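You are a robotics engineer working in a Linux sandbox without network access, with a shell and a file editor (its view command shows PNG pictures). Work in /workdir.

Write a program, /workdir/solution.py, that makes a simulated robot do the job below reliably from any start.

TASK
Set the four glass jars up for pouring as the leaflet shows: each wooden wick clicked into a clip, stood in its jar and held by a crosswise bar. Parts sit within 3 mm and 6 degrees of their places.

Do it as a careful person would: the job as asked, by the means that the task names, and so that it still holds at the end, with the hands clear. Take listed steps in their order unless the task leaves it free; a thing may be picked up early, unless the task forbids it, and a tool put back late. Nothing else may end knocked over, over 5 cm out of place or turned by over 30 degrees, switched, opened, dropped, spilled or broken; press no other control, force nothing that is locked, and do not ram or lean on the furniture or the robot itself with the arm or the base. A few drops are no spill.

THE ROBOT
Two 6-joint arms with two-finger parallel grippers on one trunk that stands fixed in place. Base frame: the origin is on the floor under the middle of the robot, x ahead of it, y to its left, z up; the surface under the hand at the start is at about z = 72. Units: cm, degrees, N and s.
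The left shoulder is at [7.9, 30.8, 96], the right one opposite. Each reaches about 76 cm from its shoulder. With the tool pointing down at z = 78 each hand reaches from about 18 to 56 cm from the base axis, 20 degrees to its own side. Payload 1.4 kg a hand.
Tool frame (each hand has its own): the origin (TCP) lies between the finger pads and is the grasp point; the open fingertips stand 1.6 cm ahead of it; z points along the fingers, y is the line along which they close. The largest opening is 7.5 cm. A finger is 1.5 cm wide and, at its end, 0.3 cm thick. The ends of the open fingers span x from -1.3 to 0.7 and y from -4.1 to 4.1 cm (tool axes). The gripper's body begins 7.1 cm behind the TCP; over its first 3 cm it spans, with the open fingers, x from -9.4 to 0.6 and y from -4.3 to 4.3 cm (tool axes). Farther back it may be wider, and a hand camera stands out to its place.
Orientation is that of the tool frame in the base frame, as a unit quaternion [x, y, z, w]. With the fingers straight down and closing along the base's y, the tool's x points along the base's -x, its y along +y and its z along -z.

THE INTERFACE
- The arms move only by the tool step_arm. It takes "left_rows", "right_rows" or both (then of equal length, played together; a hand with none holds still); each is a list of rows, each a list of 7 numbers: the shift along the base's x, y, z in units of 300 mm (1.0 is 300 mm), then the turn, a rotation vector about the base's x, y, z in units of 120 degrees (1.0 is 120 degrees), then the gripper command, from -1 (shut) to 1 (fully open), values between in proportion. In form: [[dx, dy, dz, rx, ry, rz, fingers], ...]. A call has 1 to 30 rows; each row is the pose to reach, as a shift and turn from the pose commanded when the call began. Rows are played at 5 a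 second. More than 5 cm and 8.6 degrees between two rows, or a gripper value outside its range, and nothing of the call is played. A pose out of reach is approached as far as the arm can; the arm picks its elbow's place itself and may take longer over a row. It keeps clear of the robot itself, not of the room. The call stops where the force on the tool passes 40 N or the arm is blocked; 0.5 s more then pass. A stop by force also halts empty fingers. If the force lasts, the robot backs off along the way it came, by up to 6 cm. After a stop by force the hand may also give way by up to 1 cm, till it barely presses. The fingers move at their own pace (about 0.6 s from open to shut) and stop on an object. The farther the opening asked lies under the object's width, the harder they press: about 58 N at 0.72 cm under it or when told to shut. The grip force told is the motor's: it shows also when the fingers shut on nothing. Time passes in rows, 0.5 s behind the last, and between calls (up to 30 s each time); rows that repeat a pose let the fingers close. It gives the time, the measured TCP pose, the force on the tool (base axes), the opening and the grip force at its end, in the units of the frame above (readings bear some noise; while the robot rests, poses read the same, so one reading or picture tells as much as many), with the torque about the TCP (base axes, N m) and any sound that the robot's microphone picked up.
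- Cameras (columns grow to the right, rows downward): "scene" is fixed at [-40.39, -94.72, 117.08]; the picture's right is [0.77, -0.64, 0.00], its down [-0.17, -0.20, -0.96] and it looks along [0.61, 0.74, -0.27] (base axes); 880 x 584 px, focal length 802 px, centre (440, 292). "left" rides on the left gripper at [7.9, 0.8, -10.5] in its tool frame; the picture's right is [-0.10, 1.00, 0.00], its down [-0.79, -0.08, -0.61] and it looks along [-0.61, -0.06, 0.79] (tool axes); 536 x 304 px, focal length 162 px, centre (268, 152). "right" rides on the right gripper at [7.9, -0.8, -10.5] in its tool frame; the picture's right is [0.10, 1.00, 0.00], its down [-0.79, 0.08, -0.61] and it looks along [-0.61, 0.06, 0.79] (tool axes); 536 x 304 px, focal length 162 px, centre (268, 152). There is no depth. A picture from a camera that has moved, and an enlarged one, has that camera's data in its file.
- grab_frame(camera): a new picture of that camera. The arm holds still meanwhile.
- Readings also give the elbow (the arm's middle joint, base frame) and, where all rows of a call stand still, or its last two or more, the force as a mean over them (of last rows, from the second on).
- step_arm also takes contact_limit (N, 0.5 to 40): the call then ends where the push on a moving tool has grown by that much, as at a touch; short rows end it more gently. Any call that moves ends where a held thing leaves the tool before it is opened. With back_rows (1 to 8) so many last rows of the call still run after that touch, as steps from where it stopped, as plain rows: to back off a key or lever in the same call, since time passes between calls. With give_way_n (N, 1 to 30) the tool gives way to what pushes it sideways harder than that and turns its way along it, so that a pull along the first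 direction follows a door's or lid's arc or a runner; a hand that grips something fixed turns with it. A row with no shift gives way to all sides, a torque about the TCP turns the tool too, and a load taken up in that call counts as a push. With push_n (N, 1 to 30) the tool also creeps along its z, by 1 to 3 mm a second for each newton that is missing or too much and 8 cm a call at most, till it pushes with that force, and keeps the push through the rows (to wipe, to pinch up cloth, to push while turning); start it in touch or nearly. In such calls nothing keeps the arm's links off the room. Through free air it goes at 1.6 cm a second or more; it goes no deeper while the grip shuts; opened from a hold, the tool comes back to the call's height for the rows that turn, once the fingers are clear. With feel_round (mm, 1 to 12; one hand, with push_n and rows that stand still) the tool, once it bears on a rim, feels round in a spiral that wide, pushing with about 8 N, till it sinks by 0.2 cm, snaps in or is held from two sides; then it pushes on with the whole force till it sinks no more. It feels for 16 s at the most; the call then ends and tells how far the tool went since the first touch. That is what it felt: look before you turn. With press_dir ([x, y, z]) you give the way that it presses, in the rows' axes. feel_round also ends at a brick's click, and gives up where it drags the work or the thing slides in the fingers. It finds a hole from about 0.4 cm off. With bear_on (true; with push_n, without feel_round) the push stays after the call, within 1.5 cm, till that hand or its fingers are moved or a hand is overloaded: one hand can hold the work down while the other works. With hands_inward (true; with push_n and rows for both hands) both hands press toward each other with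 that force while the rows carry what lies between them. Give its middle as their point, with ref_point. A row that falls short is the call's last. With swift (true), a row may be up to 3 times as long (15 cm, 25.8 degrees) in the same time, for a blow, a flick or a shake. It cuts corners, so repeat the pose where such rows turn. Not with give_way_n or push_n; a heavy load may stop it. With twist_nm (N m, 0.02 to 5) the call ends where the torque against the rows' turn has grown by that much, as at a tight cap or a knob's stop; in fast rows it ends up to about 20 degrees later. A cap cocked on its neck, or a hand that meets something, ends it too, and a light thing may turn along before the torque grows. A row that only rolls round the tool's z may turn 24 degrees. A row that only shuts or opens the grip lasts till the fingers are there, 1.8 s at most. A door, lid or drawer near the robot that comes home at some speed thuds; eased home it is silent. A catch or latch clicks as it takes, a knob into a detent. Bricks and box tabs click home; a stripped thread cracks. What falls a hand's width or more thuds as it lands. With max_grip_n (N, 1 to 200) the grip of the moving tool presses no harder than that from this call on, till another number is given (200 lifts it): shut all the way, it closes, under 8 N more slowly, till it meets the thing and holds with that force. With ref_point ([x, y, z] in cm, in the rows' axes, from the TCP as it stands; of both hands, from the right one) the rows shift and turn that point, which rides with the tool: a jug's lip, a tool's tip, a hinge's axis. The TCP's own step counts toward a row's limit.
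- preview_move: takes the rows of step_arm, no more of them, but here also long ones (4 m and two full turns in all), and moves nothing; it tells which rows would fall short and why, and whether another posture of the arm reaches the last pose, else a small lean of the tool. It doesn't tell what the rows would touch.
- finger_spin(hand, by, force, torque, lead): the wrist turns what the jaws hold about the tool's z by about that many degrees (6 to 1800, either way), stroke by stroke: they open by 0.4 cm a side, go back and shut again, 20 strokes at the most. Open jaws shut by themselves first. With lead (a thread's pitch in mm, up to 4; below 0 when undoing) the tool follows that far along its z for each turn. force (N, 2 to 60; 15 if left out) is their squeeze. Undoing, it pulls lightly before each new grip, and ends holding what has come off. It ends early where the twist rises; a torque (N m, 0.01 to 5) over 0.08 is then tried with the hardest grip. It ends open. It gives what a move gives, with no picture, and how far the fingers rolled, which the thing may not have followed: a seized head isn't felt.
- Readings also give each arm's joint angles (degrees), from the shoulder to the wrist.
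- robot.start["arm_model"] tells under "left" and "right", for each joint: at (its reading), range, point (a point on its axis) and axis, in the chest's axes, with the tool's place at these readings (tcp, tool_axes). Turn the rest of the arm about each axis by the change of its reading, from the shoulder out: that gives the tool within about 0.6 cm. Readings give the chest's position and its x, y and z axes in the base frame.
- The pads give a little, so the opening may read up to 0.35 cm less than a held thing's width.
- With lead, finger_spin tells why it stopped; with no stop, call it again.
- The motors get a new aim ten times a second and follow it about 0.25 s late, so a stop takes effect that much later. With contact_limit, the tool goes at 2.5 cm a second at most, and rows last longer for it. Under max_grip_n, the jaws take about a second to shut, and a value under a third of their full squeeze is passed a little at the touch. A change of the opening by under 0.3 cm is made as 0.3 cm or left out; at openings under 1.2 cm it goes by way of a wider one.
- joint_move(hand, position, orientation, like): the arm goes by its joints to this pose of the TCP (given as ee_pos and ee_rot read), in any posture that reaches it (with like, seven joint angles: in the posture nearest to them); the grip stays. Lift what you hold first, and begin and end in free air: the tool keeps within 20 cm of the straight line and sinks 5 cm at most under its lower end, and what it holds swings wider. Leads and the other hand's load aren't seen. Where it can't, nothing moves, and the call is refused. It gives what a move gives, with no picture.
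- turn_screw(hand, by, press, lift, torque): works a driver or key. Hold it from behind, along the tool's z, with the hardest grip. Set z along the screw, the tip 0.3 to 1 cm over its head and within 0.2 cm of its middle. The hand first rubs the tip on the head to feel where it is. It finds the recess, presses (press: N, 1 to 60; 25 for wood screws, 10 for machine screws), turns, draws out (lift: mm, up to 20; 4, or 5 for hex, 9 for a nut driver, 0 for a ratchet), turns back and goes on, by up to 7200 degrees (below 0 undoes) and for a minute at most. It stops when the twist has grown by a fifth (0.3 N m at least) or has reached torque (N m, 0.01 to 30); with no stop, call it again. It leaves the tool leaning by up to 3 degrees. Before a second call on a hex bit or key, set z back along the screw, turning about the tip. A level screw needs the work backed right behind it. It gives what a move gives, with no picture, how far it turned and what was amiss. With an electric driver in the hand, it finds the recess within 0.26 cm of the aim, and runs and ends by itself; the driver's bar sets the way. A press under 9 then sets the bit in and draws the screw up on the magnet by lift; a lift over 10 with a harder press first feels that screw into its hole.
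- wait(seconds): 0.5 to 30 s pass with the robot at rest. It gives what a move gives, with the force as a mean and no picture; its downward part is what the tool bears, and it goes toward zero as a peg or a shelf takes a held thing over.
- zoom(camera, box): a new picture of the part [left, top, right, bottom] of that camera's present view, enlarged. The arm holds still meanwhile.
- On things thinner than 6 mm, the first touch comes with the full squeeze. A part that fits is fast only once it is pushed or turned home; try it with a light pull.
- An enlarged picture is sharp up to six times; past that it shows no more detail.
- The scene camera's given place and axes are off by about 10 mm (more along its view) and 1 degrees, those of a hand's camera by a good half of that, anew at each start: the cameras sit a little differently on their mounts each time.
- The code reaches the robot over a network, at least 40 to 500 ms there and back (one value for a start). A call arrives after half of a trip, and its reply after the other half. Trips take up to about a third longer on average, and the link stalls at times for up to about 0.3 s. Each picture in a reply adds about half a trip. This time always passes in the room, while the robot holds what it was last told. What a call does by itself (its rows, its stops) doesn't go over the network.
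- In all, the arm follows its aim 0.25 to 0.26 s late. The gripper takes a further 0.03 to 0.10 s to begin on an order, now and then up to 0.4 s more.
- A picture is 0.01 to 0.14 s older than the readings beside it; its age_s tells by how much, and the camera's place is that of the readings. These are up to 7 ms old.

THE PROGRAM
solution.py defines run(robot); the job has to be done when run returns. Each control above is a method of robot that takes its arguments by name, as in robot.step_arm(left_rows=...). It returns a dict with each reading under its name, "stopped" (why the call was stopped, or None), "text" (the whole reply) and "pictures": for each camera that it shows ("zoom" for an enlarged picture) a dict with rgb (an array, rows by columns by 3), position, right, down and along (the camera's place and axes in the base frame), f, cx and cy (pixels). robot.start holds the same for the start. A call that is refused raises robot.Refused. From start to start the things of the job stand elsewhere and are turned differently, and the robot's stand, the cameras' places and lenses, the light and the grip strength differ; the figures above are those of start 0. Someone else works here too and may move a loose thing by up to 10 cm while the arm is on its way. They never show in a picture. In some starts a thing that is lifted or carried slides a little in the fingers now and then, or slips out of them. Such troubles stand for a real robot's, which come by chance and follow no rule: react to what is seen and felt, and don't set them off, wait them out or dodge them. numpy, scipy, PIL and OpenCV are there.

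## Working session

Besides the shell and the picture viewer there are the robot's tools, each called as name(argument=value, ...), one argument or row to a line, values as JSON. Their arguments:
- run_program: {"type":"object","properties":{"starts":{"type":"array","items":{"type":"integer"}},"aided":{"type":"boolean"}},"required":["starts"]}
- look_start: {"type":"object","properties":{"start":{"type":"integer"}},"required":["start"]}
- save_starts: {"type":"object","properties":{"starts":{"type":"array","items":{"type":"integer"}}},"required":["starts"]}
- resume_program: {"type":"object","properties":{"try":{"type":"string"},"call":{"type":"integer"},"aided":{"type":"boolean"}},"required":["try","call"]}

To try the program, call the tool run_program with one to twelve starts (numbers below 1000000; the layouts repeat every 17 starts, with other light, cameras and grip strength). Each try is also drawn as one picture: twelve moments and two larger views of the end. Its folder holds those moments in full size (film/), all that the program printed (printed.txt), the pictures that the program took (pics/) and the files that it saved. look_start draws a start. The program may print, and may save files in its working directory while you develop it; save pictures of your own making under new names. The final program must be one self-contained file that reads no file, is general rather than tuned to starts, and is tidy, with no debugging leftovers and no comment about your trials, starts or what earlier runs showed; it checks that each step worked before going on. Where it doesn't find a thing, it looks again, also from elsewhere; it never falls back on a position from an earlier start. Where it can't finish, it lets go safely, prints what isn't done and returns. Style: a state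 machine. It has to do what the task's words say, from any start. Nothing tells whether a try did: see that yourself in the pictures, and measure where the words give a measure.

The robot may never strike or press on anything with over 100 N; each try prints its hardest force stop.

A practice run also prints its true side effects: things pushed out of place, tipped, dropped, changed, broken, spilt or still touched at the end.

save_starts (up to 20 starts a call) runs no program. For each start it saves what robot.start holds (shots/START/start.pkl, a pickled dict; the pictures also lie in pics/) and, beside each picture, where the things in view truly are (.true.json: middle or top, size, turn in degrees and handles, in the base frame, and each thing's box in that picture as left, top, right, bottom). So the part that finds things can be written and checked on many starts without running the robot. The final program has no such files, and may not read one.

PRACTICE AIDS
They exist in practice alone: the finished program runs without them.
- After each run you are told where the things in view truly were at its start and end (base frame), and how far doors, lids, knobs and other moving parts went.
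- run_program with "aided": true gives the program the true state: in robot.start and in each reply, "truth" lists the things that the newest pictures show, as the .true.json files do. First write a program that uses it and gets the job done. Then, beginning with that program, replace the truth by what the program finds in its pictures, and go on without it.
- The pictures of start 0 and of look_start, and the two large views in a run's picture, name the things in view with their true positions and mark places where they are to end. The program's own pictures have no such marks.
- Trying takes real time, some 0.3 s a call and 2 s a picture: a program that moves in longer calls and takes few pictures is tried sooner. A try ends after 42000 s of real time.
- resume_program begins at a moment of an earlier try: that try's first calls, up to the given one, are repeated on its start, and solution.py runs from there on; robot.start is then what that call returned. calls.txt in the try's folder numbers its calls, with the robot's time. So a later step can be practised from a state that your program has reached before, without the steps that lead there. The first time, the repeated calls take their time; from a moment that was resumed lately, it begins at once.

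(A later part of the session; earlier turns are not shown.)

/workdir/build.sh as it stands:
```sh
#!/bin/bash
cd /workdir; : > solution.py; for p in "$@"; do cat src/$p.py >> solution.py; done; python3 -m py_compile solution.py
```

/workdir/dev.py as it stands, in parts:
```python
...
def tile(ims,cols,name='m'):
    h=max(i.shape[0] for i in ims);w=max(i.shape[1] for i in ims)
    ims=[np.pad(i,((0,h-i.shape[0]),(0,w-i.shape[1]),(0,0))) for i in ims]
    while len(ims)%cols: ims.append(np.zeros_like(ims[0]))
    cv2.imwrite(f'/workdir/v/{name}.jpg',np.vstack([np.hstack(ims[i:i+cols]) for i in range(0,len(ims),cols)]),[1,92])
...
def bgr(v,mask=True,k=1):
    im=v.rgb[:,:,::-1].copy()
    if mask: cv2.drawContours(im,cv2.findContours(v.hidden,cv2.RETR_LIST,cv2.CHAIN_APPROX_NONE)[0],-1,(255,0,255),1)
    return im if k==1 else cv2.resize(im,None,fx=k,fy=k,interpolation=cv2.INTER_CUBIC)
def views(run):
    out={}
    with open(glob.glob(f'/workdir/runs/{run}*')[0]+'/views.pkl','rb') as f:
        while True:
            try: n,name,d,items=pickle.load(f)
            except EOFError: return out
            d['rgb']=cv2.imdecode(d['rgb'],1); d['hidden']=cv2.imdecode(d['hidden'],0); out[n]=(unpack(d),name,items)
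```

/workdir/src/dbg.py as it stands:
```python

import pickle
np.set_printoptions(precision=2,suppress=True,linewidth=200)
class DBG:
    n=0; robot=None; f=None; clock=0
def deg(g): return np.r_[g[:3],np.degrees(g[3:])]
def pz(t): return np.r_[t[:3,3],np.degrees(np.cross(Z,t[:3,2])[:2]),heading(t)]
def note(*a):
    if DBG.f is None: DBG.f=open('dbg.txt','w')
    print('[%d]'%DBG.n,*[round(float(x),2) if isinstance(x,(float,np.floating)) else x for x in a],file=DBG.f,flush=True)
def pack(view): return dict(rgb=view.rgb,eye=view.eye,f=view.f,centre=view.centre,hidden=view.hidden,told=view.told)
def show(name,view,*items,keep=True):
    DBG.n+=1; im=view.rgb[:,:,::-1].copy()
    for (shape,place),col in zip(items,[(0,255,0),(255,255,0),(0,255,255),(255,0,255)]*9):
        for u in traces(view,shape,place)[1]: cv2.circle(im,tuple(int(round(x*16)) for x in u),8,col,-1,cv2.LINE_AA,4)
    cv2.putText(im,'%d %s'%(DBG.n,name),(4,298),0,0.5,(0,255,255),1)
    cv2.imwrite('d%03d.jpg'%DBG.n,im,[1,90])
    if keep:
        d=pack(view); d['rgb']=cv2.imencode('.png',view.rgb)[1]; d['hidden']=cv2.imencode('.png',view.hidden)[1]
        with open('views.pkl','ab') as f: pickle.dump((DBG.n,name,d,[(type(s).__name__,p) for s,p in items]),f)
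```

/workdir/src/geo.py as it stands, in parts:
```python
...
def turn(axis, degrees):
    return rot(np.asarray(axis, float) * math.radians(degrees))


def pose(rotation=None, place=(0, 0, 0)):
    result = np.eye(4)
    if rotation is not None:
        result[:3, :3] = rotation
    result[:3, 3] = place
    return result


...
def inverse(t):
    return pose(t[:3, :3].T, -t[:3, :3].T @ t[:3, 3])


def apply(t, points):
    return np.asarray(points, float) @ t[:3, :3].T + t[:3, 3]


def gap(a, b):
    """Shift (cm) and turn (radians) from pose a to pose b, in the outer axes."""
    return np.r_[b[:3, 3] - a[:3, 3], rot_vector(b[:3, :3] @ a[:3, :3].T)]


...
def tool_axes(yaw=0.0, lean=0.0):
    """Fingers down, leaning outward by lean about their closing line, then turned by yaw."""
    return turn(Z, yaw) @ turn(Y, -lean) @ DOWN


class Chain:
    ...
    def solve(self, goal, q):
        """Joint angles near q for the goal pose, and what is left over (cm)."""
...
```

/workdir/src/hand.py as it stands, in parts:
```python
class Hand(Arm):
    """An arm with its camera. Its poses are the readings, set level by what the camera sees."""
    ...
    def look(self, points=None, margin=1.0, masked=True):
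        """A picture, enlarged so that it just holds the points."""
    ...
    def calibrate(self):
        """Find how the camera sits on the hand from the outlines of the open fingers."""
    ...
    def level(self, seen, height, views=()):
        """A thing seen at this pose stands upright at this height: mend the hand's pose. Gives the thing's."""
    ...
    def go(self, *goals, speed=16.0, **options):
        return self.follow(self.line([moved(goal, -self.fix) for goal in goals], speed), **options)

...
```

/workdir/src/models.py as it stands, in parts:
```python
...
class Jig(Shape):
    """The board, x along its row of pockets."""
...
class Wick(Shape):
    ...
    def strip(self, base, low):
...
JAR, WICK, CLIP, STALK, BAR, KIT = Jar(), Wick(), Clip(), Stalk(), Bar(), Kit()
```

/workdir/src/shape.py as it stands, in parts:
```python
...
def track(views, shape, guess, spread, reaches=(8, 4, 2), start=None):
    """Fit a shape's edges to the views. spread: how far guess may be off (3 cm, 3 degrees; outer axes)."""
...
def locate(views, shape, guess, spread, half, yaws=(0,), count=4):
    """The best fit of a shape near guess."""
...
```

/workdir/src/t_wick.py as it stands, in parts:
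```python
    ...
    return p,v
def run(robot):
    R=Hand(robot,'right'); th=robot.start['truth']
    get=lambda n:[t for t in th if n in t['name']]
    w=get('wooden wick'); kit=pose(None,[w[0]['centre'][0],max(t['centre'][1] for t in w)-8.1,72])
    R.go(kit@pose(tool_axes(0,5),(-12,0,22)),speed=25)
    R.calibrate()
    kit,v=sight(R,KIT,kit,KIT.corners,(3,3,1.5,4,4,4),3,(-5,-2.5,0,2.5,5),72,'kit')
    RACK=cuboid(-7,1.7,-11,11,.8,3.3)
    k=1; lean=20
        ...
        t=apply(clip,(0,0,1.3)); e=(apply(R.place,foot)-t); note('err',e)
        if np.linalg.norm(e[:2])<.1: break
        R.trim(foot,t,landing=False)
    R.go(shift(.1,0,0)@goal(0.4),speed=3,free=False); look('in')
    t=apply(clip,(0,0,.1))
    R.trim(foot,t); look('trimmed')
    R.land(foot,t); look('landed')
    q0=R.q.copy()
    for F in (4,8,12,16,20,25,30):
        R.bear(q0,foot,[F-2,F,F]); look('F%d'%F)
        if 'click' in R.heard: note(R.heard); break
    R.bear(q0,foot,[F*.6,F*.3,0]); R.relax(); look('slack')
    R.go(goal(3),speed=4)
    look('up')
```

```bash
cd /workdir; for s in 7 0; do grep -v '^left_\|^chest\|^right' runs/014_start$s/dbg.txt | sed 's/sd \[[^]]*\]//' | cut -c1-260; done;  python3 - <<'E'
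from dev import *
V=views('014_start0')
ns=[n for n in V if V[n][1] in ('in','trimmed','landed','slack','up') or V[n][1][0]=='F']
tile([bgr(V[n][0],k=2)[20:500,380:700] for n in ns],6)
E
```

```text
[1] kit score 0.75 233 diff [ 1.48  0.42  0.9   1.3  -3.49 -2.74]  fix [ 0.    0.   -0.09 -1.22  3.52 -0.  ] at [ 54.16 -19.43  72.     0.    -0.    -2.74]
[2] rack score 0.78 161 diff [ 0.05  0.82  0.5   0.81 -0.12  0.18]  fix [ 0.    0.   -0.62 -2.03  3.64 -0.02] at [ 54.18 -18.8   72.     0.    -0.    -2.56]
[2] miss [-0.17 -0.73 -0.01 -0.18  0.05  0.03]
[2] miss [-0.01 -0.27 -0.19  0.29  0.08  0.06] [-0.05  0.02 -0.3   0.01  0.18  0.09]
[3] rack score 0.78 163 diff [-0.06  0.02  0.02  0.11  0.04 -0.09]  fix [ 0.    0.   -0.65 -2.14  3.6  -0.03] at [ 54.13 -18.8   72.     0.     0.    -2.65]
[3] err [-0.1   0.02 -0.28  0.12  0.22 -0.  ]
[3]   trim [ 0.13 -0.03] [0.08 0.   0.   0.21 0.   0.  ] [ 0.08 -0.   -0.09  0.21  0.04 -0.01]
[3]   trim [0.07 0.  ] [0.   0.   0.   0.13 0.   0.  ] [-0.01 -0.    0.    0.    0.   -0.  ]
[3]   trim [ 0.07 -0.01] [0.   0.   0.   0.12 0.   0.  ] [-0.01 -0.01  0.02  0.15 -0.02  0.  ]
[4] rack score 0.77 163 diff [ 0.01  0.03  0.02  0.01 -0.06  0.05]  fix [ 0.    0.   -0.66 -2.14  3.66 -0.03] at [ 54.13 -18.77  72.     0.    -0.    -2.6 ]
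[4] err [ 0.01  0.03 -0.27  0.22 -0.1  -0.01]
[4] grip 0.03 51.6 [-2.92 -0.98 -0.05] [-0.01  0.02 -0.28  0.21 -0.06 -0.01]
[5] rack gripped score 0.77 163 diff [-0.   -0.    0.   -0.    0.03  0.01]  fix [ 0.    0.   -0.66 -2.14  3.66 -0.03] at [ 54.12 -18.77  72.    -0.     0.03  -2.58]
[6] wick gripped score 0.71 61 diff [ 0.   -0.02 -0.    0.03  0.03  0.1 ]  fix [ 0.    0.   -0.66 -2.14  3.66 -0.03] at [ 54.25 -16.09  72.8    0.03   0.03  -2.5 ]
[6] pull 1.2 [-0.03 -0.01  0.41  0.05 -0.09 -0.  ] [-0.1 -0.4 -1.7] 
[7] rack pulled score 0.76 163 diff [ 0.01  0.    0.05 -0.02 -0.09 -0.  ]  fix [ 0.    0.   -0.66 -2.14  3.66 -0.03] at [ 54.14 -18.77  72.05  -0.02  -0.09  -2.6 ]
[7] pull 4.5 [-0.1  -0.05  0.46  0.07 -0.14 -0.05] [ 0.9  0.3 -1. ] 
[8] rack pulled score 0.78 160 diff [ 0.02  0.    0.02 -0.02  0.03  0.05]  fix [ 0.    0.   -0.66 -2.14  3.66 -0.03] at [ 54.15 -18.77  72.02  -0.02   0.03  -2.54]
[9] wick held score 0.7 102 diff [-0.    0.01 -0.    0.04  0.03  0.29]  fix [ 0.    0.   -0.66 -2.14  3.66 -0.03] at [ 54.34 -16.08  76.84  -0.25   0.15  -2.25]
[9] clock: 20.9
[10] kit score 0.73 178 diff [-0.06 -0.2  -0.02  0.16 -0.15  0.15]  fix [ 0.    0.   -0.64 -2.3   3.81 -0.03] at [ 54.03 -19.01  72.     0.    -0.    -2.45]
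[11] clip score 0.71 197 diff [-0.14 -0.13  0.01  0.11 -0.01  0.14]  fix [ 0.    0.   -0.64 -2.3   3.81 -0.03] at [ 48.11 -16.03  72.81   0.11  -0.01  -2.45]
[11] miss [ 0.1   0.14 -0.47  0.39  0.21 -0.01] [-0.08 -0.04 -0.09  0.2  -0.   -0.04]
[12] clip score 0.72 198 diff [ 0.03 -0.15  0.01  0.09 -0.   -0.2 ]  fix [ 0.    0.   -0.64 -2.3   3.81 -0.03] at [ 48.14 -16.18  72.82   0.2   -0.02  -2.65]
[12] err [0.05 0.16 0.58]
[12]   trim [0.05 0.16] [-0.17  0.    0.    0.16  0.    0.  ] [-0.12 -0.01 -0.01 -0.   -0.03  0.  ]
[12]   trim [0.08 0.08] [-0.07  0.    0.    0.18  0.    0.  ] [ 0.07 -0.01 -0.    0.    0.01 -0.02]
[12]   trim [0.07 0.13] [-0.13  0.    0.    0.18  0.    0.  ] [-0.12  0.   -0.   -0.   -0.    0.04]
[12]   trim [0.1  0.05] [-0.    0.    0.    0.19  0.    0.  ] [ 0.05  0.03 -0.05  0.03 -0.01 -0.02]
[12]   trim [0.1  0.09] [-0.06  0.    0.    0.21  0.    0.  ] [-0.05 -0.03  0.05 -0.03  0.01  0.02]
[13] clip score 0.68 197 diff [0.   0.08 0.01 0.07 0.   0.04]  fix [ 0.    0.   -0.64 -2.3   3.81 -0.03] at [ 48.14 -16.1   72.83   0.27  -0.02  -2.61]
[13] err [ 0.1  -0.03  0.58]
[13]   trim [ 0.1  -0.03] [0.08 0.   0.   0.15 0.   0.  ] [ 0.12  0.02 -0.06  0.11  0.01 -0.04]
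[13]   trim [0.05 0.04] [-0.   0.   0.   0.1  0.   0. ] [ 0.01  0.    0.02  0.03 -0.01  0.  ]
[14] clip score 0.69 197 diff [-0.07  0.07  0.    0.05  0.01  0.12]  fix [ 0.    0.   -0.64 -2.3   3.81 -0.03] at [ 48.08 -16.03  72.83   0.31  -0.    -2.49]
[14] err [ 0.08 -0.04  0.57]
[15] in off [ 0.02  0.    0.41 -0.34 -0.08  0.16] F [-2.  -1.3 -1.5] clip 0.73 [ 0.05 -0.11 -0.    0.19  0.09 -0.28] e [ 0.08 -0.2  -0.02 -0.54 -0.1   0.09] []
[15]   trim [-0.13 -0.18] [ 0.16  0.    0.   -0.33  0.    0.  ] [ 0.25 -0.05  0.03 -0.37  0.09 -0.01]
[16] trimmed off [ 0.21 -0.    0.44 -0.16 -0.38  0.14] F [2.2 0.6 0.1] clip 0.73 [ 0.02  0.11  0.03  0.08  0.01 -0.02] e [-0.05 -0.21  0.01 -0.43 -0.04  0.13] []
[17] landed off [ 0.04 -0.03  0.09 -0.38  0.18  0.17] F [-4.9 -1.6  3.6] clip 0.74 [-0.03  0.1  -0.16  0.17  0.03 -0.12] e [ 0.03  1.8   0.   -0.32  0.08  0.04] []
[18] F4 off [ 0.06 -0.02  0.07 -0.38  0.04  0.19] F [-1.6 -0.3  6.5] clip 0.74 [-0.06  0.1  -0.21  0.2   0.22 -0.14] e [ 0.06  2.42  0.84 -0.04  0.11  0.05] []
[19] F8 off [ 0.08 -0.02  0.06 -0.31 -0.12  0.16] F [-3.2 -1.4 10.9] clip 0.74 [-0.08  0.12 -0.34  0.14  0.42 -0.1 ] e [ 0.03  3.46  1.62  0.49  0.12 -0.04] []
[20] F12 off [ 0.1  -0.01  0.07 -0.31 -0.16  0.18] F [-4.5 -0.5 14.5] clip 0.74 [-0.1   0.07 -0.45  0.13  0.47 -0.19] e [ 0.09  4.59  2.32  1.03  0.12 -0.14] []
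[21] F16 off [ 0.08 -0.01 -0.04 -0.3  -0.05  0.22] F [ 0.9  0.5 18.4] clip 0.73 [-0.09  0.11 -0.55  0.1   0.45 -0.16] e [ 0.04  5.52  3.14  1.59  0.15 -0.2 ] []
[22] F20 off [ 0.09 -0.02 -0.05 -0.34 -0.14  0.17] F [-2.5 -1.2 23.4] clip 0.72 [-0.1   0.11 -0.58  0.13  0.58 -0.12] e [ 0.05  6.67  3.97  1.94  0.16 -0.27] []
[23] F25 off [ 0.1  -0.01 -0.06 -0.31 -0.22  0.2 ] F [ 0.  -0.6 27.4] clip 0.74 [-0.44  0.03 -0.88  0.02  1.17 -0.14] e [ 0.06  8.02  4.63  2.4   0.27 -0.38] []
[24] F30 off [-0.44  0.01 -0.13 -0.34  1.24  0.4 ] F [-1.1  0.2 31.6] clip 0.48 [-0.13 -0.04 -1.3  -0.14  0.24 -0.29] e [ 0.    8.85  5.49  2.83  0.33 -0.44] []
[25] slack off [ 0.08 -0.02 -0.01 -0.38  0.    0.19] F [-0.4  0.   1.7] clip 0.73 [ 0.2   0.16 -0.05  0.25 -0.22 -0.16] e [-0.01 -0.12  0.06 -0.48 -0.05  0.11] []
[26] up off [-0.92 -0.32  3.02 -0.47 -0.22 -0.77] F [ 1.   0.2 -1.2] clip 0.28 [ 1.07  0.37 -0.22  0.45  0.11  0.84] e [-0.02 -0.63  0.11 -0.07 -0.01  0.15] []
[1] kit score 0.75 204 diff [-1.43 -0.64 -0.58 -1.09  3.19  2.  ]  fix [ 0.    0.   -0.04  1.14 -3.17 -0.  ] at [ 48.8  -19.59  72.    -0.     0.     2.  ]
[2] rack score 0.79 156 diff [ 0.24 -0.65 -0.2  -0.47  0.53 -0.04]  fix [ 0.    0.    0.18  1.61 -3.7  -0.01] at [ 49.17 -20.13  72.    -0.     0.     1.96]
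[2] miss [ 0.01 -0.27  0.35  0.29 -0.13  0.06]
[2] miss [ 0.1   0.07 -0.39  0.16 -0.    0.08] [-0.12 -0.12 -0.12 -0.07  0.16 -0.02]
[3] rack score 0.78 157 diff [-0.07  0.05  0.   -0.1   0.04  0.05]  fix [ 0.    0.    0.18  1.71 -3.74 -0.01] at [ 49.1  -20.07  72.    -0.     0.     2.01]
[3] err [-0.19 -0.06 -0.12 -0.17  0.2   0.03]
[3]   trim [0.21 0.08] [-0.    0.    0.    0.41  0.    0.  ] [ 0.04 -0.01 -0.01  0.1  -0.02 -0.02]
[3]   trim [0.16 0.1 ] [-0.07  0.    0.    0.33  0.    0.  ] [-0.07 -0.04  0.03 -0.01 -0.03  0.02]
[3]   trim [0.16 0.06] [-0.    0.    0.    0.32  0.    0.  ] [-0.05 -0.    0.    0.   -0.08 -0.01]
[3]   trim [0.16 0.05] [0.   0.   0.   0.31 0.   0.  ] [-0.01 -0.01 -0.01  0.    0.   -0.01]
[3]   trim [0.17 0.04] [0.   0.   0.   0.32 0.   0.  ] [-0.05  0.01  0.   -0.    0.01 -0.02]
[4] rack score 0.77 157 diff [ 0.   -0.06 -0.    0.1   0.05 -0.06]  fix [ 0.    0.    0.18  1.62 -3.79 -0.01] at [ 49.11 -20.14  72.     0.     0.     1.95]
[4] err [-0.15 -0.04 -0.14 -0.15  0.15  0.03]
[4]   trim [0.17 0.06] [-0.    0.    0.    0.33  0.    0.  ] [-0.02 -0.    0.    0.    0.    0.04]
[4]   trim [0.17 0.05] [0.   0.   0.   0.33 0.   0.  ] [ 0.04  0.01 -0.02  0.1   0.02 -0.03]
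[4]   trim [0.12 0.06] [-0.    0.    0.    0.25  0.    0.  ] [ 0.08 -0.01  0.01  0.01  0.07  0.03]
[4]   trim [0.11 0.09] [-0.07  0.    0.    0.24  0.    0.  ] [-0.05  0.   -0.   -0.   -0.01 -0.02]
[4]   trim [0.12 0.05] [-0.    0.    0.    0.24  0.    0.  ] [ 0.04  0.   -0.   -0.    0.01  0.01]
[5] rack score 0.78 157 diff [-0.02  0.04 -0.   -0.06  0.    0.05]  fix [ 0.    0.    0.18  1.68 -3.8  -0.01] at [ 49.1  -20.09  72.    -0.     0.     2.01]
[5] err [-0.12 -0.02 -0.15 -0.1   0.1   0.05]
[5]   trim [0.14 0.04] [0.   0.   0.   0.26 0.   0.  ] [ 0.01 -0.01  0.    0.01 -0.    0.  ]
[5]   trim [0.13 0.04] [-0.    0.    0.    0.25  0.    0.  ] [-0.05  0.   -0.   -0.   -0.01 -0.02]
[5]   trim [0.14 0.01] [0.   0.   0.   0.25 0.   0.  ] [ 0.   -0.01 -0.    0.01  0.   -0.  ]
[5]   trim [0.14 0.01] [0.   0.   0.   0.25 0.   0.  ] [-0.02  0.   -0.   -0.    0.   -0.01]
[5]   trim [ 0.15 -0.01] [0.06 0.   0.   0.26 0.   0.  ] [ 0.02 -0.01  0.    0.01 -0.    0.01]
[6] rack score 0.77 157 diff [ 0.01 -0.03 -0.    0.01  0.01 -0.02]  fix [ 0.    0.    0.19  1.67 -3.81 -0.01] at [ 49.11 -20.11  72.     0.     0.     1.98]
[6] err [-0.12 -0.03 -0.17 -0.1   0.11  0.05]
[6]   trim [0.14 0.04] [0.   0.   0.   0.26 0.   0.  ] [-0.01  0.   -0.01 -0.    0.   -0.  ]
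[6]   trim [0.14 0.03] [0.   0.   0.   0.27 0.   0.  ] [ 0.   -0.    0.01  0.01 -0.    0.  ]
[6]   trim [0.14 0.03] [0.   0.   0.   0.25 0.   0.  ] [ 0.   -0.   -0.03  0.06  0.    0.  ]
[6]   trim [0.13 0.03] [0.   0.   0.   0.23 0.   0.  ] [ 0.02 -0.02  0.01  0.01 -0.01  0.01]
[6]   trim [0.11 0.04] [-0.    0.    0.    0.22  0.    0.  ] [-0.01 -0.01 -0.01  0.    0.   -0.01]
[6] grip 0.03 58.0 [0.18 0.3  0.02] [-0.12 -0.08 -0.21 -0.3   0.08 -0.01]
[7] rack gripped score 0.78 157 diff [ 0.    0.01  0.02 -0.01 -0.01 -0.02]  fix [ 0.    0.    0.19  1.67 -3.81 -0.01] at [ 49.11 -20.11  72.02  -0.01  -0.01   1.96]
[8] wick gripped score 0.82 61 diff [ 0.   -0.03  0.   -0.18 -0.02 -0.06]  fix [ 0.    0.    0.19  1.67 -3.81 -0.01] at [ 49.02 -17.45  72.8   -0.18  -0.02   1.93]
[8] pull 1.2 [-0.1  -0.02  0.04 -0.01  0.03  0.01] [-0.7 -0.4 -1.3] 
[9] rack pulled score 0.77 156 diff [ 0.05 -0.    0.    0.03 -0.   -0.04]  fix [ 0.    0.    0.19  1.67 -3.81 -0.01] at [ 49.16 -20.12  72.     0.03  -0.     1.94]
[9] pull 4.5 [-0.31 -0.2  -0.07 -0.19  0.66 -0.08] [ 2.3 -0.2 -0.1] 
[10] rack pulled score 0.79 152 diff [ 0.06  0.07 -0.01 -0.02 -0.07  0.03]  fix [ 0.    0.    0.19  1.67 -3.81 -0.01] at [ 49.17 -20.04  71.99  -0.02  -0.07   2.01]
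[11] wick held score 0.49 103 diff [ 0.01 -0.04 -0.    0.64  0.08 -0.04]  fix [ 0.    0.    0.19  1.67 -3.81 -0.01] at [ 49.44 -17.1   77.38   1.13  -0.56   2.02]
[11] clock: 44.4
[12] kit score 0.74 173 diff [-0.02  0.32  0.04 -0.16  0.1   0.03]  fix [ 0.    0.    0.14  1.83 -3.91 -0.01] at [ 49.11 -19.76  72.    -0.     0.     2.01]
[13] clip score 0.73 195 diff [-0.06  0.44 -0.    0.11 -0.01  0.16]  fix [ 0.    0.    0.14  1.83 -3.91 -0.01] at [ 42.96 -17.28  72.8    0.11  -0.01   2.14]
[13] miss [-0.12 -0.01 -0.09  0.06 -0.02  0.18] [-0.06  0.04 -0.05 -0.11  0.03  0.27]
[14] clip score 0.72 196 diff [ 0.02 -0.06 -0.01  0.07 -0.02 -0.18]  fix [ 0.    0.    0.14  1.83 -3.91 -0.01] at [ 42.98 -17.35  72.79   0.18  -0.03   1.96]
[14] err [0.04 0.04 0.56]
[15] in off [ 0.16  0.17  0.45 -0.2   0.02  0.18] F [-2.6 -0.3 -0.6] clip 0.76 [ 0.03 -0.15 -0.05  0.26 -0.41 -0.05] e [ 0.   -0.16 -0.64  0.1   0.18  0.1 ] []
[15]   trim [-0.05 -0.06] [ 0.06  0.    0.   -0.11  0.    0.  ] [-0.06 -0.02  0.04 -0.26 -0.04 -0.04]
[15]   trim [ 0.08 -0.04] [0.1  0.   0.   0.11 0.   0.  ] [ 0.04 -0.   -0.03  0.07  0.03 -0.03]
[15]   trim [ 0.05 -0.04] [0.08 0.   0.   0.06 0.   0.  ] [ 0.09  0.01  0.   -0.    0.    0.03]
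[16] trimmed off [ 0.27  0.19  0.48 -0.14 -0.29  0.14] F [-1.2 -0.8 -1.2] clip 0.77 [ 0.01 -0.09 -0.06  0.25 -0.3   0.09] e [ 0.04 -0.42 -0.21 -0.42  0.22 -0.04] []
[17] landed off [-0.01  0.15  0.1  -0.12  0.3   0.51] F [-4.1 -2.3  3.5] clip 0.75 [ 0.07 -0.14 -0.06  0.06 -0.3  -0.3 ] e [ 0.08  1.58 -0.14 -0.54  0.25 -0.01] []
[18] F4 off [-0.01  0.16  0.1  -0.23  0.3   0.5 ] F [-3.3 -1.2  5.7] clip 0.75 [ 0.07 -0.15 -0.11  0.1  -0.28 -0.29] e [ 0.01  1.99  0.47 -0.4   0.04  0.02] []
[19] F8 off [ 0.01  0.17  0.11 -0.3   0.27  0.53] F [-1.8 -0.4  9.7] clip 0.76 [ 0.03 -0.14 -0.15  0.23 -0.21 -0.31] e [ 0.02  3.02  1.09 -0.28 -0.03  0.08] []
[20] F12 off [ 0.06  0.18  0.09 -0.19 -0.03  0.32] F [ 0.8 -0.6 12.1] clip 0.74 [ 0.04 -0.14 -0.18  0.17  0.   -0.11] e [ 0.04  3.99  1.73 -0.01 -0.12  0.13] []
[21] F16 off [ 0.02  0.17  0.   -0.14  0.07  0.17] F [ 0.5  0.1 17.9] clip 0.76 [ 0.1  -0.14 -0.2   0.07 -0.08  0.03] e [ 0.05  4.85  2.4   0.22 -0.27  0.18] []
[22] F20 off [ 0.03  0.17 -0.01 -0.28 -0.01  0.19] F [-0.4 -0.1 21.4] clip 0.77 [ 0.08 -0.17 -0.15  0.2   0.02 -0.01] e [ 0.08  5.97  3.05  0.21 -0.41  0.25] []
[23] F25 off [ 0.03  0.17 -0.01 -0.3   0.02  0.19] F [-1.6 -0.9 25.8] clip 0.75 [-0.07 -0.2  -0.34  0.11  0.29  0.01] e [ 0.05  7.01  3.84  0.28 -0.57  0.29] []
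[24] F30 off [ 0.04  0.17 -0.02 -0.29 -0.02  0.22] F [-2.6 -0.7 29.7] clip 0.74 [-0.5  -0.34 -0.68 -0.18  0.99  0.03] e [-0.01  7.94  4.28  0.25 -0.78  0.37] []
[25] slack off [ 0.04  0.17 -0.01  0.13  0.17  0.21] F [-0.2  1.1  0.1] clip 0.75 [ 0.34 -0.14 -0.08 -0.06 -0.62 -0.12] e [ 0.08 -0.39 -0.18 -0.46  0.3   0.  ] []
[26] up off [-0.3   0.15  2.53  1.21 -1.48  0.07] F [-2.9 -1.5 -1.6] clip 0.24 [ 0.73 -0.    0.62 -0.81  0.52 -0.28] e [ 0.07 -0.03 -0.53  0.47  0.22 -0.2 ] []
```

View /workdir/v/m.jpg

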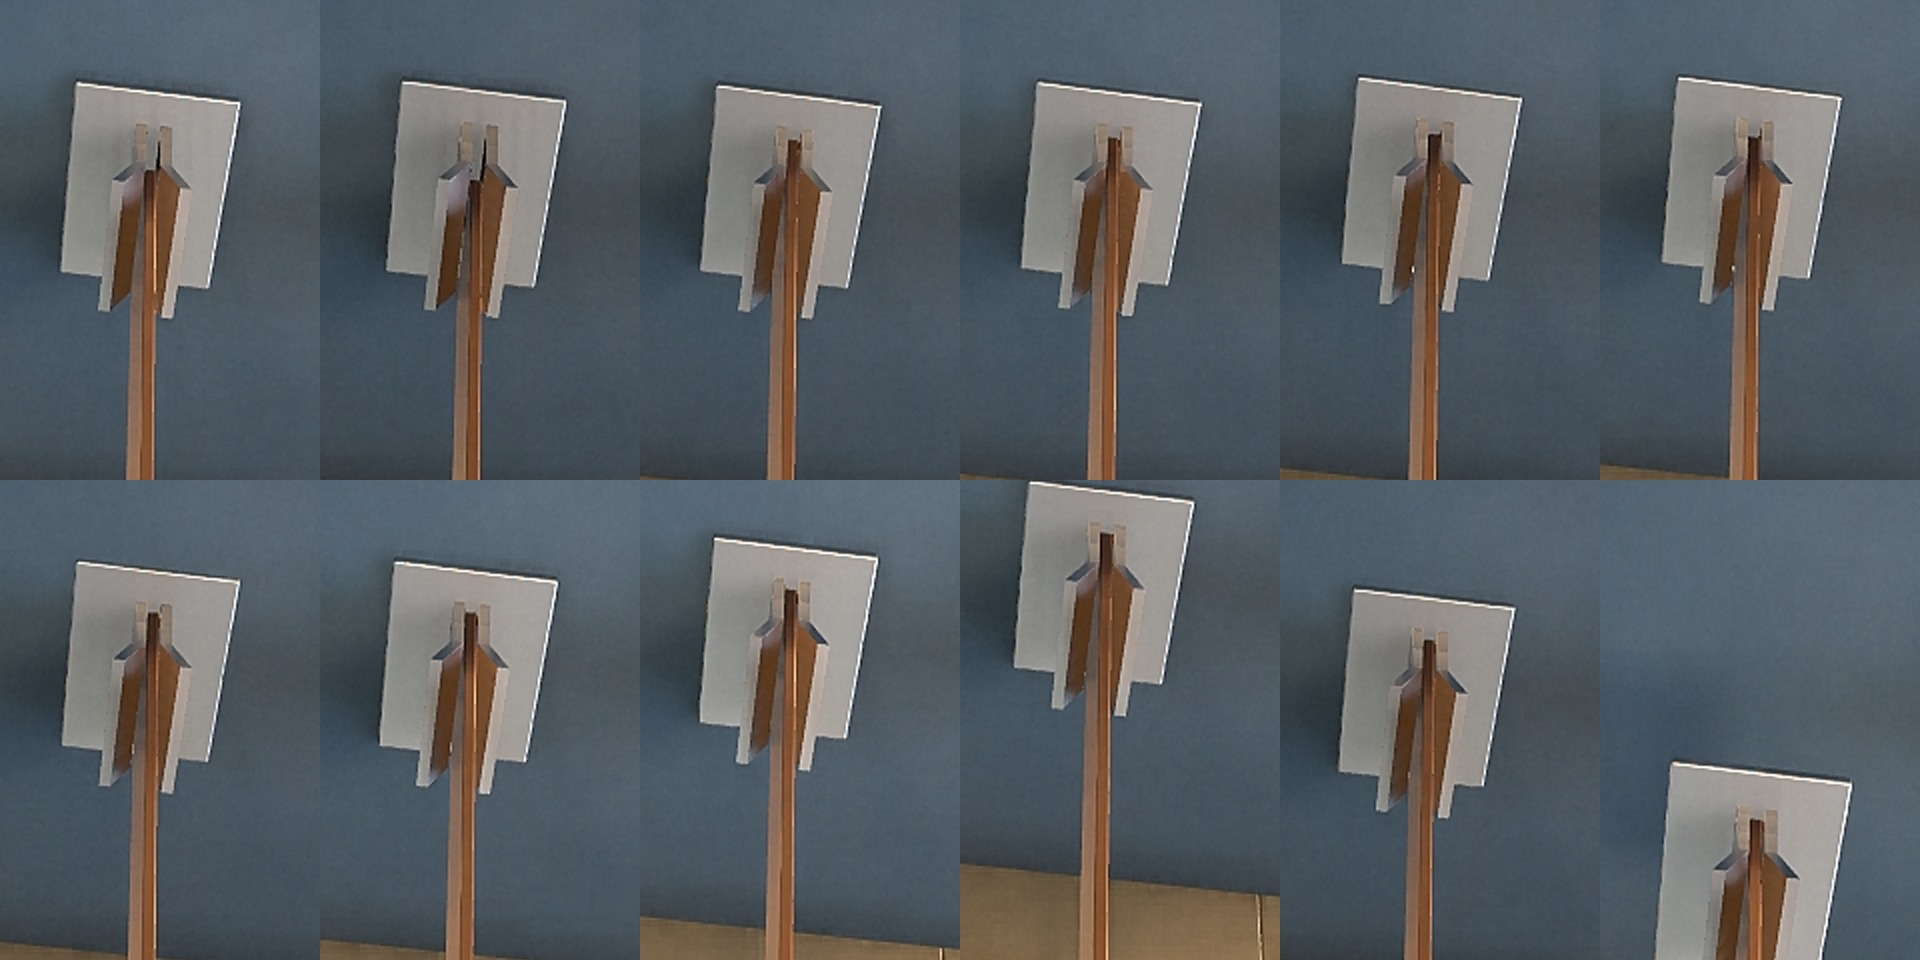

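```bash
cd /workdir; cat runs/014_start0/calls.txt | tail -32 | tr '\n' ';'; cat >> src/dbg.py <<'E'
class Spy:
    def __init__(s,robot): s.r=robot; s.start=robot.start; s.Refused=robot.Refused; s.calls=0; s.truth=robot.start.get('truth')
    def __getattr__(s,name):
        def call(**k):
            o=getattr(s.r,name)(**k); s.calls+=1; DBG.clock=o.get('clock',DBG.clock); DBG.calls=s.calls
            if o.get('truth'): s.truth=o['truth']
            odd=[l[:200] for l in o['text'].split('\n') if l.strip() and not l.startswith(('clock','left_','right_','chest','left joints','right joints'))]
            if o['stopped'] or (odd and name not in ('zoom','grab_frame')) or [l for l in odd if 'sound' in l or 'hear' in l]: note('REPLY',name,o['stopped'],odd,[k for k in o if not k.startswith(('clock','left_','right_','chest','text','stopped','pictures','truth'))])
            return o
        return call
E
sed -i "s/^def run(robot):/def run(robot):\n    robot=Spy(robot)/; s/for F in (4,8,12,16,20,25,30)/for F in (8,14,20,25)/" src/t_wick.py; sed -i "s/print('\[%d\]'%DBG.n,/print('[%d c%d]'%(DBG.n,DBG.calls),/; s/n=0; robot=None/n=0; calls=0; robot=None/" src/dbg.py
./build.sh geo arm view shape models hand dbg t_wick
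```

```text
42 46.9 s step_arm;43 47.0 s zoom;44 47.3 s zoom;45 49.1 s step_arm;46 49.2 s zoom;47 51.1 s step_arm;48 51.2 s zoom;49 52.7 s step_arm;50 54.1 s step_arm;51 55.5 s step_arm;52 55.6 s zoom;53 57.3 s step_arm;54 57.4 s zoom;55 58.7 s step_arm;56 58.8 s zoom;57 60.1 s step_arm;58 60.1 s zoom;59 61.5 s step_arm;60 61.5 s zoom;61 62.9 s step_arm;62 62.9 s zoom;63 64.2 s step_arm;64 64.3 s zoom;65 65.8 s step_arm;66 65.8 s zoom;67 67.1 s step_arm;68 67.2 s zoom;69 68.5 s step_arm;70 69.5 s step_arm;71 69.6 s zoom;72 72.1 s step_arm;73 72.2 s zoom;
```

run_program(
  starts=[13],
  aided=true,
)

```text
start 13: the program ran to its end; ended at 68 s after 66 calls; force stops 0; side effects: wood wick1 is still touched; picture: runs/015_start13/film.png
truly, at the start (base frame, cm): pouring jig middle [49.6, 7.6, 73.4], turned -104.0 degrees; glass jar middle [46.9, 43.6, 75.8], turned -90.0 degrees; wick clip middle [51.6, -16.6, 73.4], turned 0.0 degrees; centring bar middle [43.3, -16.6, 73.6], turned 0.0 degrees; glass jar middle [46.9, 34.4, 75.8], turned -90.0 degrees; wick clip middle [51.6, -22.0, 73.4], turned 0.0 degrees; centring bar middle [43.3, -22.0, 73.6], turned 0.0 degrees; glass jar middle [56.1, 34.4, 75.8], turned -90.0 degrees; wick clip middle [51.6, -27.4, 73.4], turned 0.0 degrees; centring bar middle [43.3, -27.4, 73.6], turned 0.0 degrees; glass jar middle [56.1, 43.6, 75.8], turned -90.0 degrees; wick clip middle [51.6, -32.8, 73.4], turned 0.0 degrees; centring bar middle [46.9, -34.3, 73.2], turned -76.0 degrees; wooden wick middle [57.6, -16.5, 77.5], turned 0.0 degrees; wooden wick middle [57.6, -22.1, 77.5], turned 0.0 degrees; wooden wick middle [57.6, -27.3, 77.5], turned 0.0 degrees
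truly, at the end (base frame, cm): pouring jig middle [49.6, 7.6, 73.4], turned -104.0 degrees; glass jar middle [46.9, 43.6, 75.8], turned -90.0 degrees; wick clip middle [51.7, -16.6, 73.4], turned 0.0 degrees; centring bar middle [43.4, -16.6, 73.6], turned 0.0 degrees; glass jar middle [46.9, 34.4, 75.8], turned -90.0 degrees; wick clip middle [51.6, -22.1, 76.6], turned 1.0 degrees; centring bar middle [43.4, -22.0, 73.6], turned 0.0 degrees; glass jar middle [56.1, 34.4, 75.8], turned -90.0 degrees; wick clip middle [51.7, -27.4, 73.4], turned 0.0 degrees; centring bar middle [43.4, -27.4, 73.6], turned 0.0 degrees; glass jar middle [56.1, 43.6, 75.8], turned -90.0 degrees; wick clip middle [51.6, -32.8, 73.4], turned 0.0 degrees; centring bar middle [46.9, -34.3, 73.2], turned -77.0 degrees; wooden wick middle [57.7, -16.5, 77.5], turned 0.0 degrees; wooden wick middle [51.7, -22.1, 80.8], turned 0.0 degrees; wooden wick middle [57.7, -27.3, 77.5], turned 0.0 degrees
```

```bash
cd /workdir; grep -v '^left_\|^chest\|^right\|trim \[' runs/015_start13/dbg.txt | sed 's/sd \[[^]]*\]//' | cut -c1-260
```

```text
[1 c5] kit score 0.76 193 diff [-1.81 -0.67 -1.23 -0.98  4.68  1.92]  fix [ 0.    0.    0.33  1.05 -4.66 -0.  ] at [ 57.64 -24.85  72.    -0.     0.01   1.92]
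[2 c7] rack score 0.79 157 diff [-0.63  0.34  0.67 -0.92 -0.29  0.59]  fix [ 0.    0.   -0.31  1.98 -4.38 -0.04] at [ 56.94 -24.29  72.    -0.    -0.     2.51]
[2 c8] miss [-0.06  0.91 -0.42  0.32 -0.18  0.07]
[2 c9] miss [-0.04  0.13  0.39  0.    0.18  0.11] [ 0.21  0.11  0.3   0.22 -0.49  0.19]
[3 c10] rack score 0.77 161 diff [ 0.38 -0.17 -0.22  0.02  0.11 -0.21]  fix [ 0.    0.   -0.09  1.96 -4.48 -0.04] at [ 57.33 -24.46  72.     0.     0.     2.3 ]
[3 c10] err [ 0.61 -0.06  0.08  0.23 -0.39 -0.02]
[4 c12] rack score 0.78 159 diff [ 0.02 -0.13 -0.04 -0.07 -0.02 -0.2 ]  fix [ 0.    0.   -0.04  2.03 -4.47 -0.04] at [ 57.35 -24.58  72.    -0.    -0.     2.11]
[4 c12] err [ 0.09 -0.15 -0.01 -0.05  0.84 -0.03]
[5 c18] rack score 0.77 159 diff [-0.04 -0.08 -0.02  0.07  0.08 -0.06]  fix [ 0.    0.   -0.03  1.96 -4.55 -0.04] at [ 57.33 -24.67  72.     0.     0.     2.04]
[5 c18] err [ 0.02 -0.13 -0.17 -0.05  0.96  0.02]
[6 c24] rack score 0.78 159 diff [-0.    0.07  0.   -0.    0.02 -0.  ]  fix [ 0.    0.   -0.03  1.96 -4.57 -0.04] at [ 57.33 -24.6   72.    -0.     0.     2.04]
[6 c24] err [ 0.1   0.06 -0.21 -0.05  0.74  0.18]
[6 c25] grip 0.0 48.6 [-2.77 -0.29 -0.24] [ 0.09  0.03 -0.22 -0.04  0.77  0.11]
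[7 c26] rack gripped score 0.78 159 diff [ 0.    0.01 -0.   -0.03 -0.05  0.06]  fix [ 0.    0.   -0.03  1.96 -4.57 -0.04] at [ 57.33 -24.59  72.    -0.03  -0.05   2.1 ]
[8 c27] wick gripped score 0.85 59 diff [ 0.   -0.03 -0.    0.1   0.03  0.28]  fix [ 0.    0.   -0.03  1.96 -4.57 -0.04] at [ 57.24 -21.93  72.8    0.1    0.03   2.31]
[8 c28] pull 1.2 [ 0.01 -0.05  0.16 -0.04  0.12 -0.03] [-3.9 -1.  -2.5] 
[9 c29] rack pulled score 0.78 159 diff [-0.04  0.04  0.03 -0.11 -0.03  0.04]  fix [ 0.    0.   -0.03  1.96 -4.57 -0.04] at [ 57.29 -24.55  72.03  -0.11  -0.03   2.08]
[9 c30] pull 4.5 [-0.27 -0.15 -0.1  -0.05  0.76 -0.1 ] [-3.7 -1.  -1.8] 
[10 c31] rack pulled score 0.78 154 diff [-0.22  0.03  0.16 -0.19 -0.07  0.14]  fix [ 0.    0.   -0.03  1.96 -4.57 -0.04] at [ 57.12 -24.56  72.16  -0.19  -0.07   2.17]
[11 c32] wick held score 0.85 104 diff [-0.01 -0.02 -0.01  0.02  0.04  0.58]  fix [ 0.    0.   -0.03  1.96 -4.57 -0.04] at [ 57.63 -21.78  77.41   0.1   -0.74   2.61]
[11 c32] clock: 32.9
[12 c34] kit score 0.75 175 diff [ 0.57 -0.23 -0.64  0.22  0.25 -0.22]  fix [ 0.    0.    0.57  1.74 -4.82 -0.02] at [ 57.96 -24.88  72.     0.     0.     1.82]
[13 c35] clip score 0.69 211 diff [ 0.61 -0.14  0.    0.1   0.03 -0.26]  fix [ 0.    0.    0.57  1.74 -4.82 -0.02] at [ 51.85 -22.35  72.8    0.1    0.03   1.78]
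[13 c36] miss [ 0.21 -0.35  0.17 -0.01  0.18 -0.08] [ 0.03 -0.11 -0.2   0.18  0.22 -0.22]
[14 c37] clip score 0.73 210 diff [-0.   -0.08  0.02  0.09  0.03 -0.18]  fix [ 0.    0.    0.57  1.74 -4.82 -0.02] at [ 51.85 -22.42  72.82   0.19   0.06   1.6 ]
[14 c37] err [0.01 0.16 0.68]
[15 c43] clip score 0.71 211 diff [0.   0.01 0.01 0.06 0.02 0.11]  fix [ 0.    0.    0.57  1.74 -4.82 -0.02] at [ 51.85 -22.42  72.83   0.25   0.08   1.7 ]
[15 c43] err [0.09 0.03 0.7 ]
[16 c45] in off [ 0.36  0.03  0.56 -0.02 -0.66 -0.09] F [ 1.7  1.3 -0.4] clip 0.75 [ 0.    0.08 -0.01  0.16  0.16  0.2 ] e [-0.1  -0.14 -0.23 -0.06  0.01  0.  ] []
[17 c51] trimmed off [ 0.43  0.01  0.58 -0.07 -0.79 -0.57] F [-2.4 -0.6 -0.8] clip 0.75 [-0.02  0.08  0.02  0.21  0.25  0.66] e [-0.08 -0.29 -0.27 -0.2  -0.06 -0.01] []
[18 c53] landed off [ 0.07  0.02  0.05 -0.09 -0.08 -0.7 ] F [-6.3 -1.8  3.8] clip 0.74 [0.02 0.07 0.   0.11 0.34 0.83] e [-0.11  2.01 -0.13 -0.55 -0.05 -0.08] []
[19 c55] F8 off [ 0.11  0.03  0.05 -0.13 -0.22 -0.83] F [-3.5  0.   9.7] clip 0.74 [-0.03  0.08 -0.07  0.2   0.52  0.97] e [-0.04  3.81  1.11 -0.14 -0.23  0.04] []
[19 c56] REPLY step_arm None ['heard: snap'] ["right joints allow a turn about the tool's z of", 'heard']
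[20 c57] F14 off [ 0.09  0.03 -0.05 -0.12 -0.14 -0.7 ] F [-4.1 -1.3 15. ] clip 0.74 [-0.03  0.14 -0.12  0.15  0.47  0.94] e [-0.14  5.54  2.1   0.15 -0.4   0.1 ] []
[21 c59] F20 off [ 0.36  0.05 -0.12  0.   -0.71 -0.71] F [-5.4  0.8 23.4] clip 0.75 [-0.08  0.12 -0.05  0.11  0.83  0.88] e [-0.07  7.21  3.53  0.32 -0.53  0.15] []
[22 c61] F25 off [ 0.43  0.06 -0.13 -0.   -0.72 -0.74] F [-5.2 -0.6 26.5] clip 0.76 [-0.34  0.07 -0.44 -0.06  1.27  1.  ] e [-0.1   8.32  4.4   0.53 -0.72  0.27] []
[23 c64] slack off [ 0.43  0.03 -0.1  -0.05 -1.79 -0.63] F [-4.2 -0.5 -0.9] clip 0.75 [0.26 0.09 0.02 0.2  1.29 0.66] e [-0.06 -0.28 -0.24 -0.34 -0.03 -0.05] []
[24 c66] up off [-0.36  0.11  2.62  2.69 -0.14 -0.48] F [-0.6  0.1 -1.3] clip 0.32 [ 0.71 -0.1   0.43 -2.52 -0.49  0.49] e [ 0.02 -0.19 -0.4   0.29  0.01  0.01] []
```

```bash
cd /workdir
cat > src/t_kin.py <<'E'

def run(robot):
    th=robot.start['truth']; rng=np.random.default_rng(1); rec=[]
    get=lambda n:[t for t in th if n in t['name']]
    w=get('wooden wick'); kit=pose(None,[w[0]['centre'][0],max(t['centre'][1] for t in w)-8.1,72])
    j=get('jig')[0]; jig=pose(turn(Z,j['yaw']),np.r_[j['centre'][:2],72]); JIG=Jig()
    for side,sh,T in (('right',KIT,kit),('left',JIG,jig)):
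        h=Hand(robot,side); mid=apply(T,(-9,0,0) if sh is KIT else (0,0,0))
        h.go(pose(tool_axes(0,5),mid+(-3,0,22)),speed=25); h.calibrate()
        est=T; n=0
        while n<22:
            g=pose(tool_axes(rng.uniform(-45,45),rng.uniform(0,35)),mid+(rng.uniform(-3,8),rng.uniform(-12,12),rng.uniform(13,22))) if n else h.place
            q,left=h.chain.solve(g,h.q)
            if left>.01: continue
            n+=1; h.go(g,speed=20)
            v=h.look(apply(est,sh.corners),1.5)
            f=locate([v],sh,est,(2,2,1.5,3,3,3) if n>1 else (3,3,2,5,5,5),2.5,(-5,-2.5,0,2.5,5),6); f=track([v],sh,f.place,(2,2,2,5,5,5),(3,2,2))
            show(side,v,(sh,f.place),keep=False); note(side,f.score,f.count,np.degrees(h.q),deg(gap(est,f.place)))
            rec.append((side,h.q,h.tool,inverse(f.place)@h.place,f.score,f.scatter,T,h.miss))
            if f.score>.55: est=h.level(f.place,72)
        h.go(pose(tool_axes(0,5),(30,-35 if side=='right' else 35,96)),speed=25)
    pickle.dump(dict(rec=rec,start={k:robot.start[k] for k in ('arm_model','chest axes','chest position')}),open('rec.pkl','wb'))
E
./build.sh geo arm view shape models hand dbg t_kin
```

```text
(no output)
```

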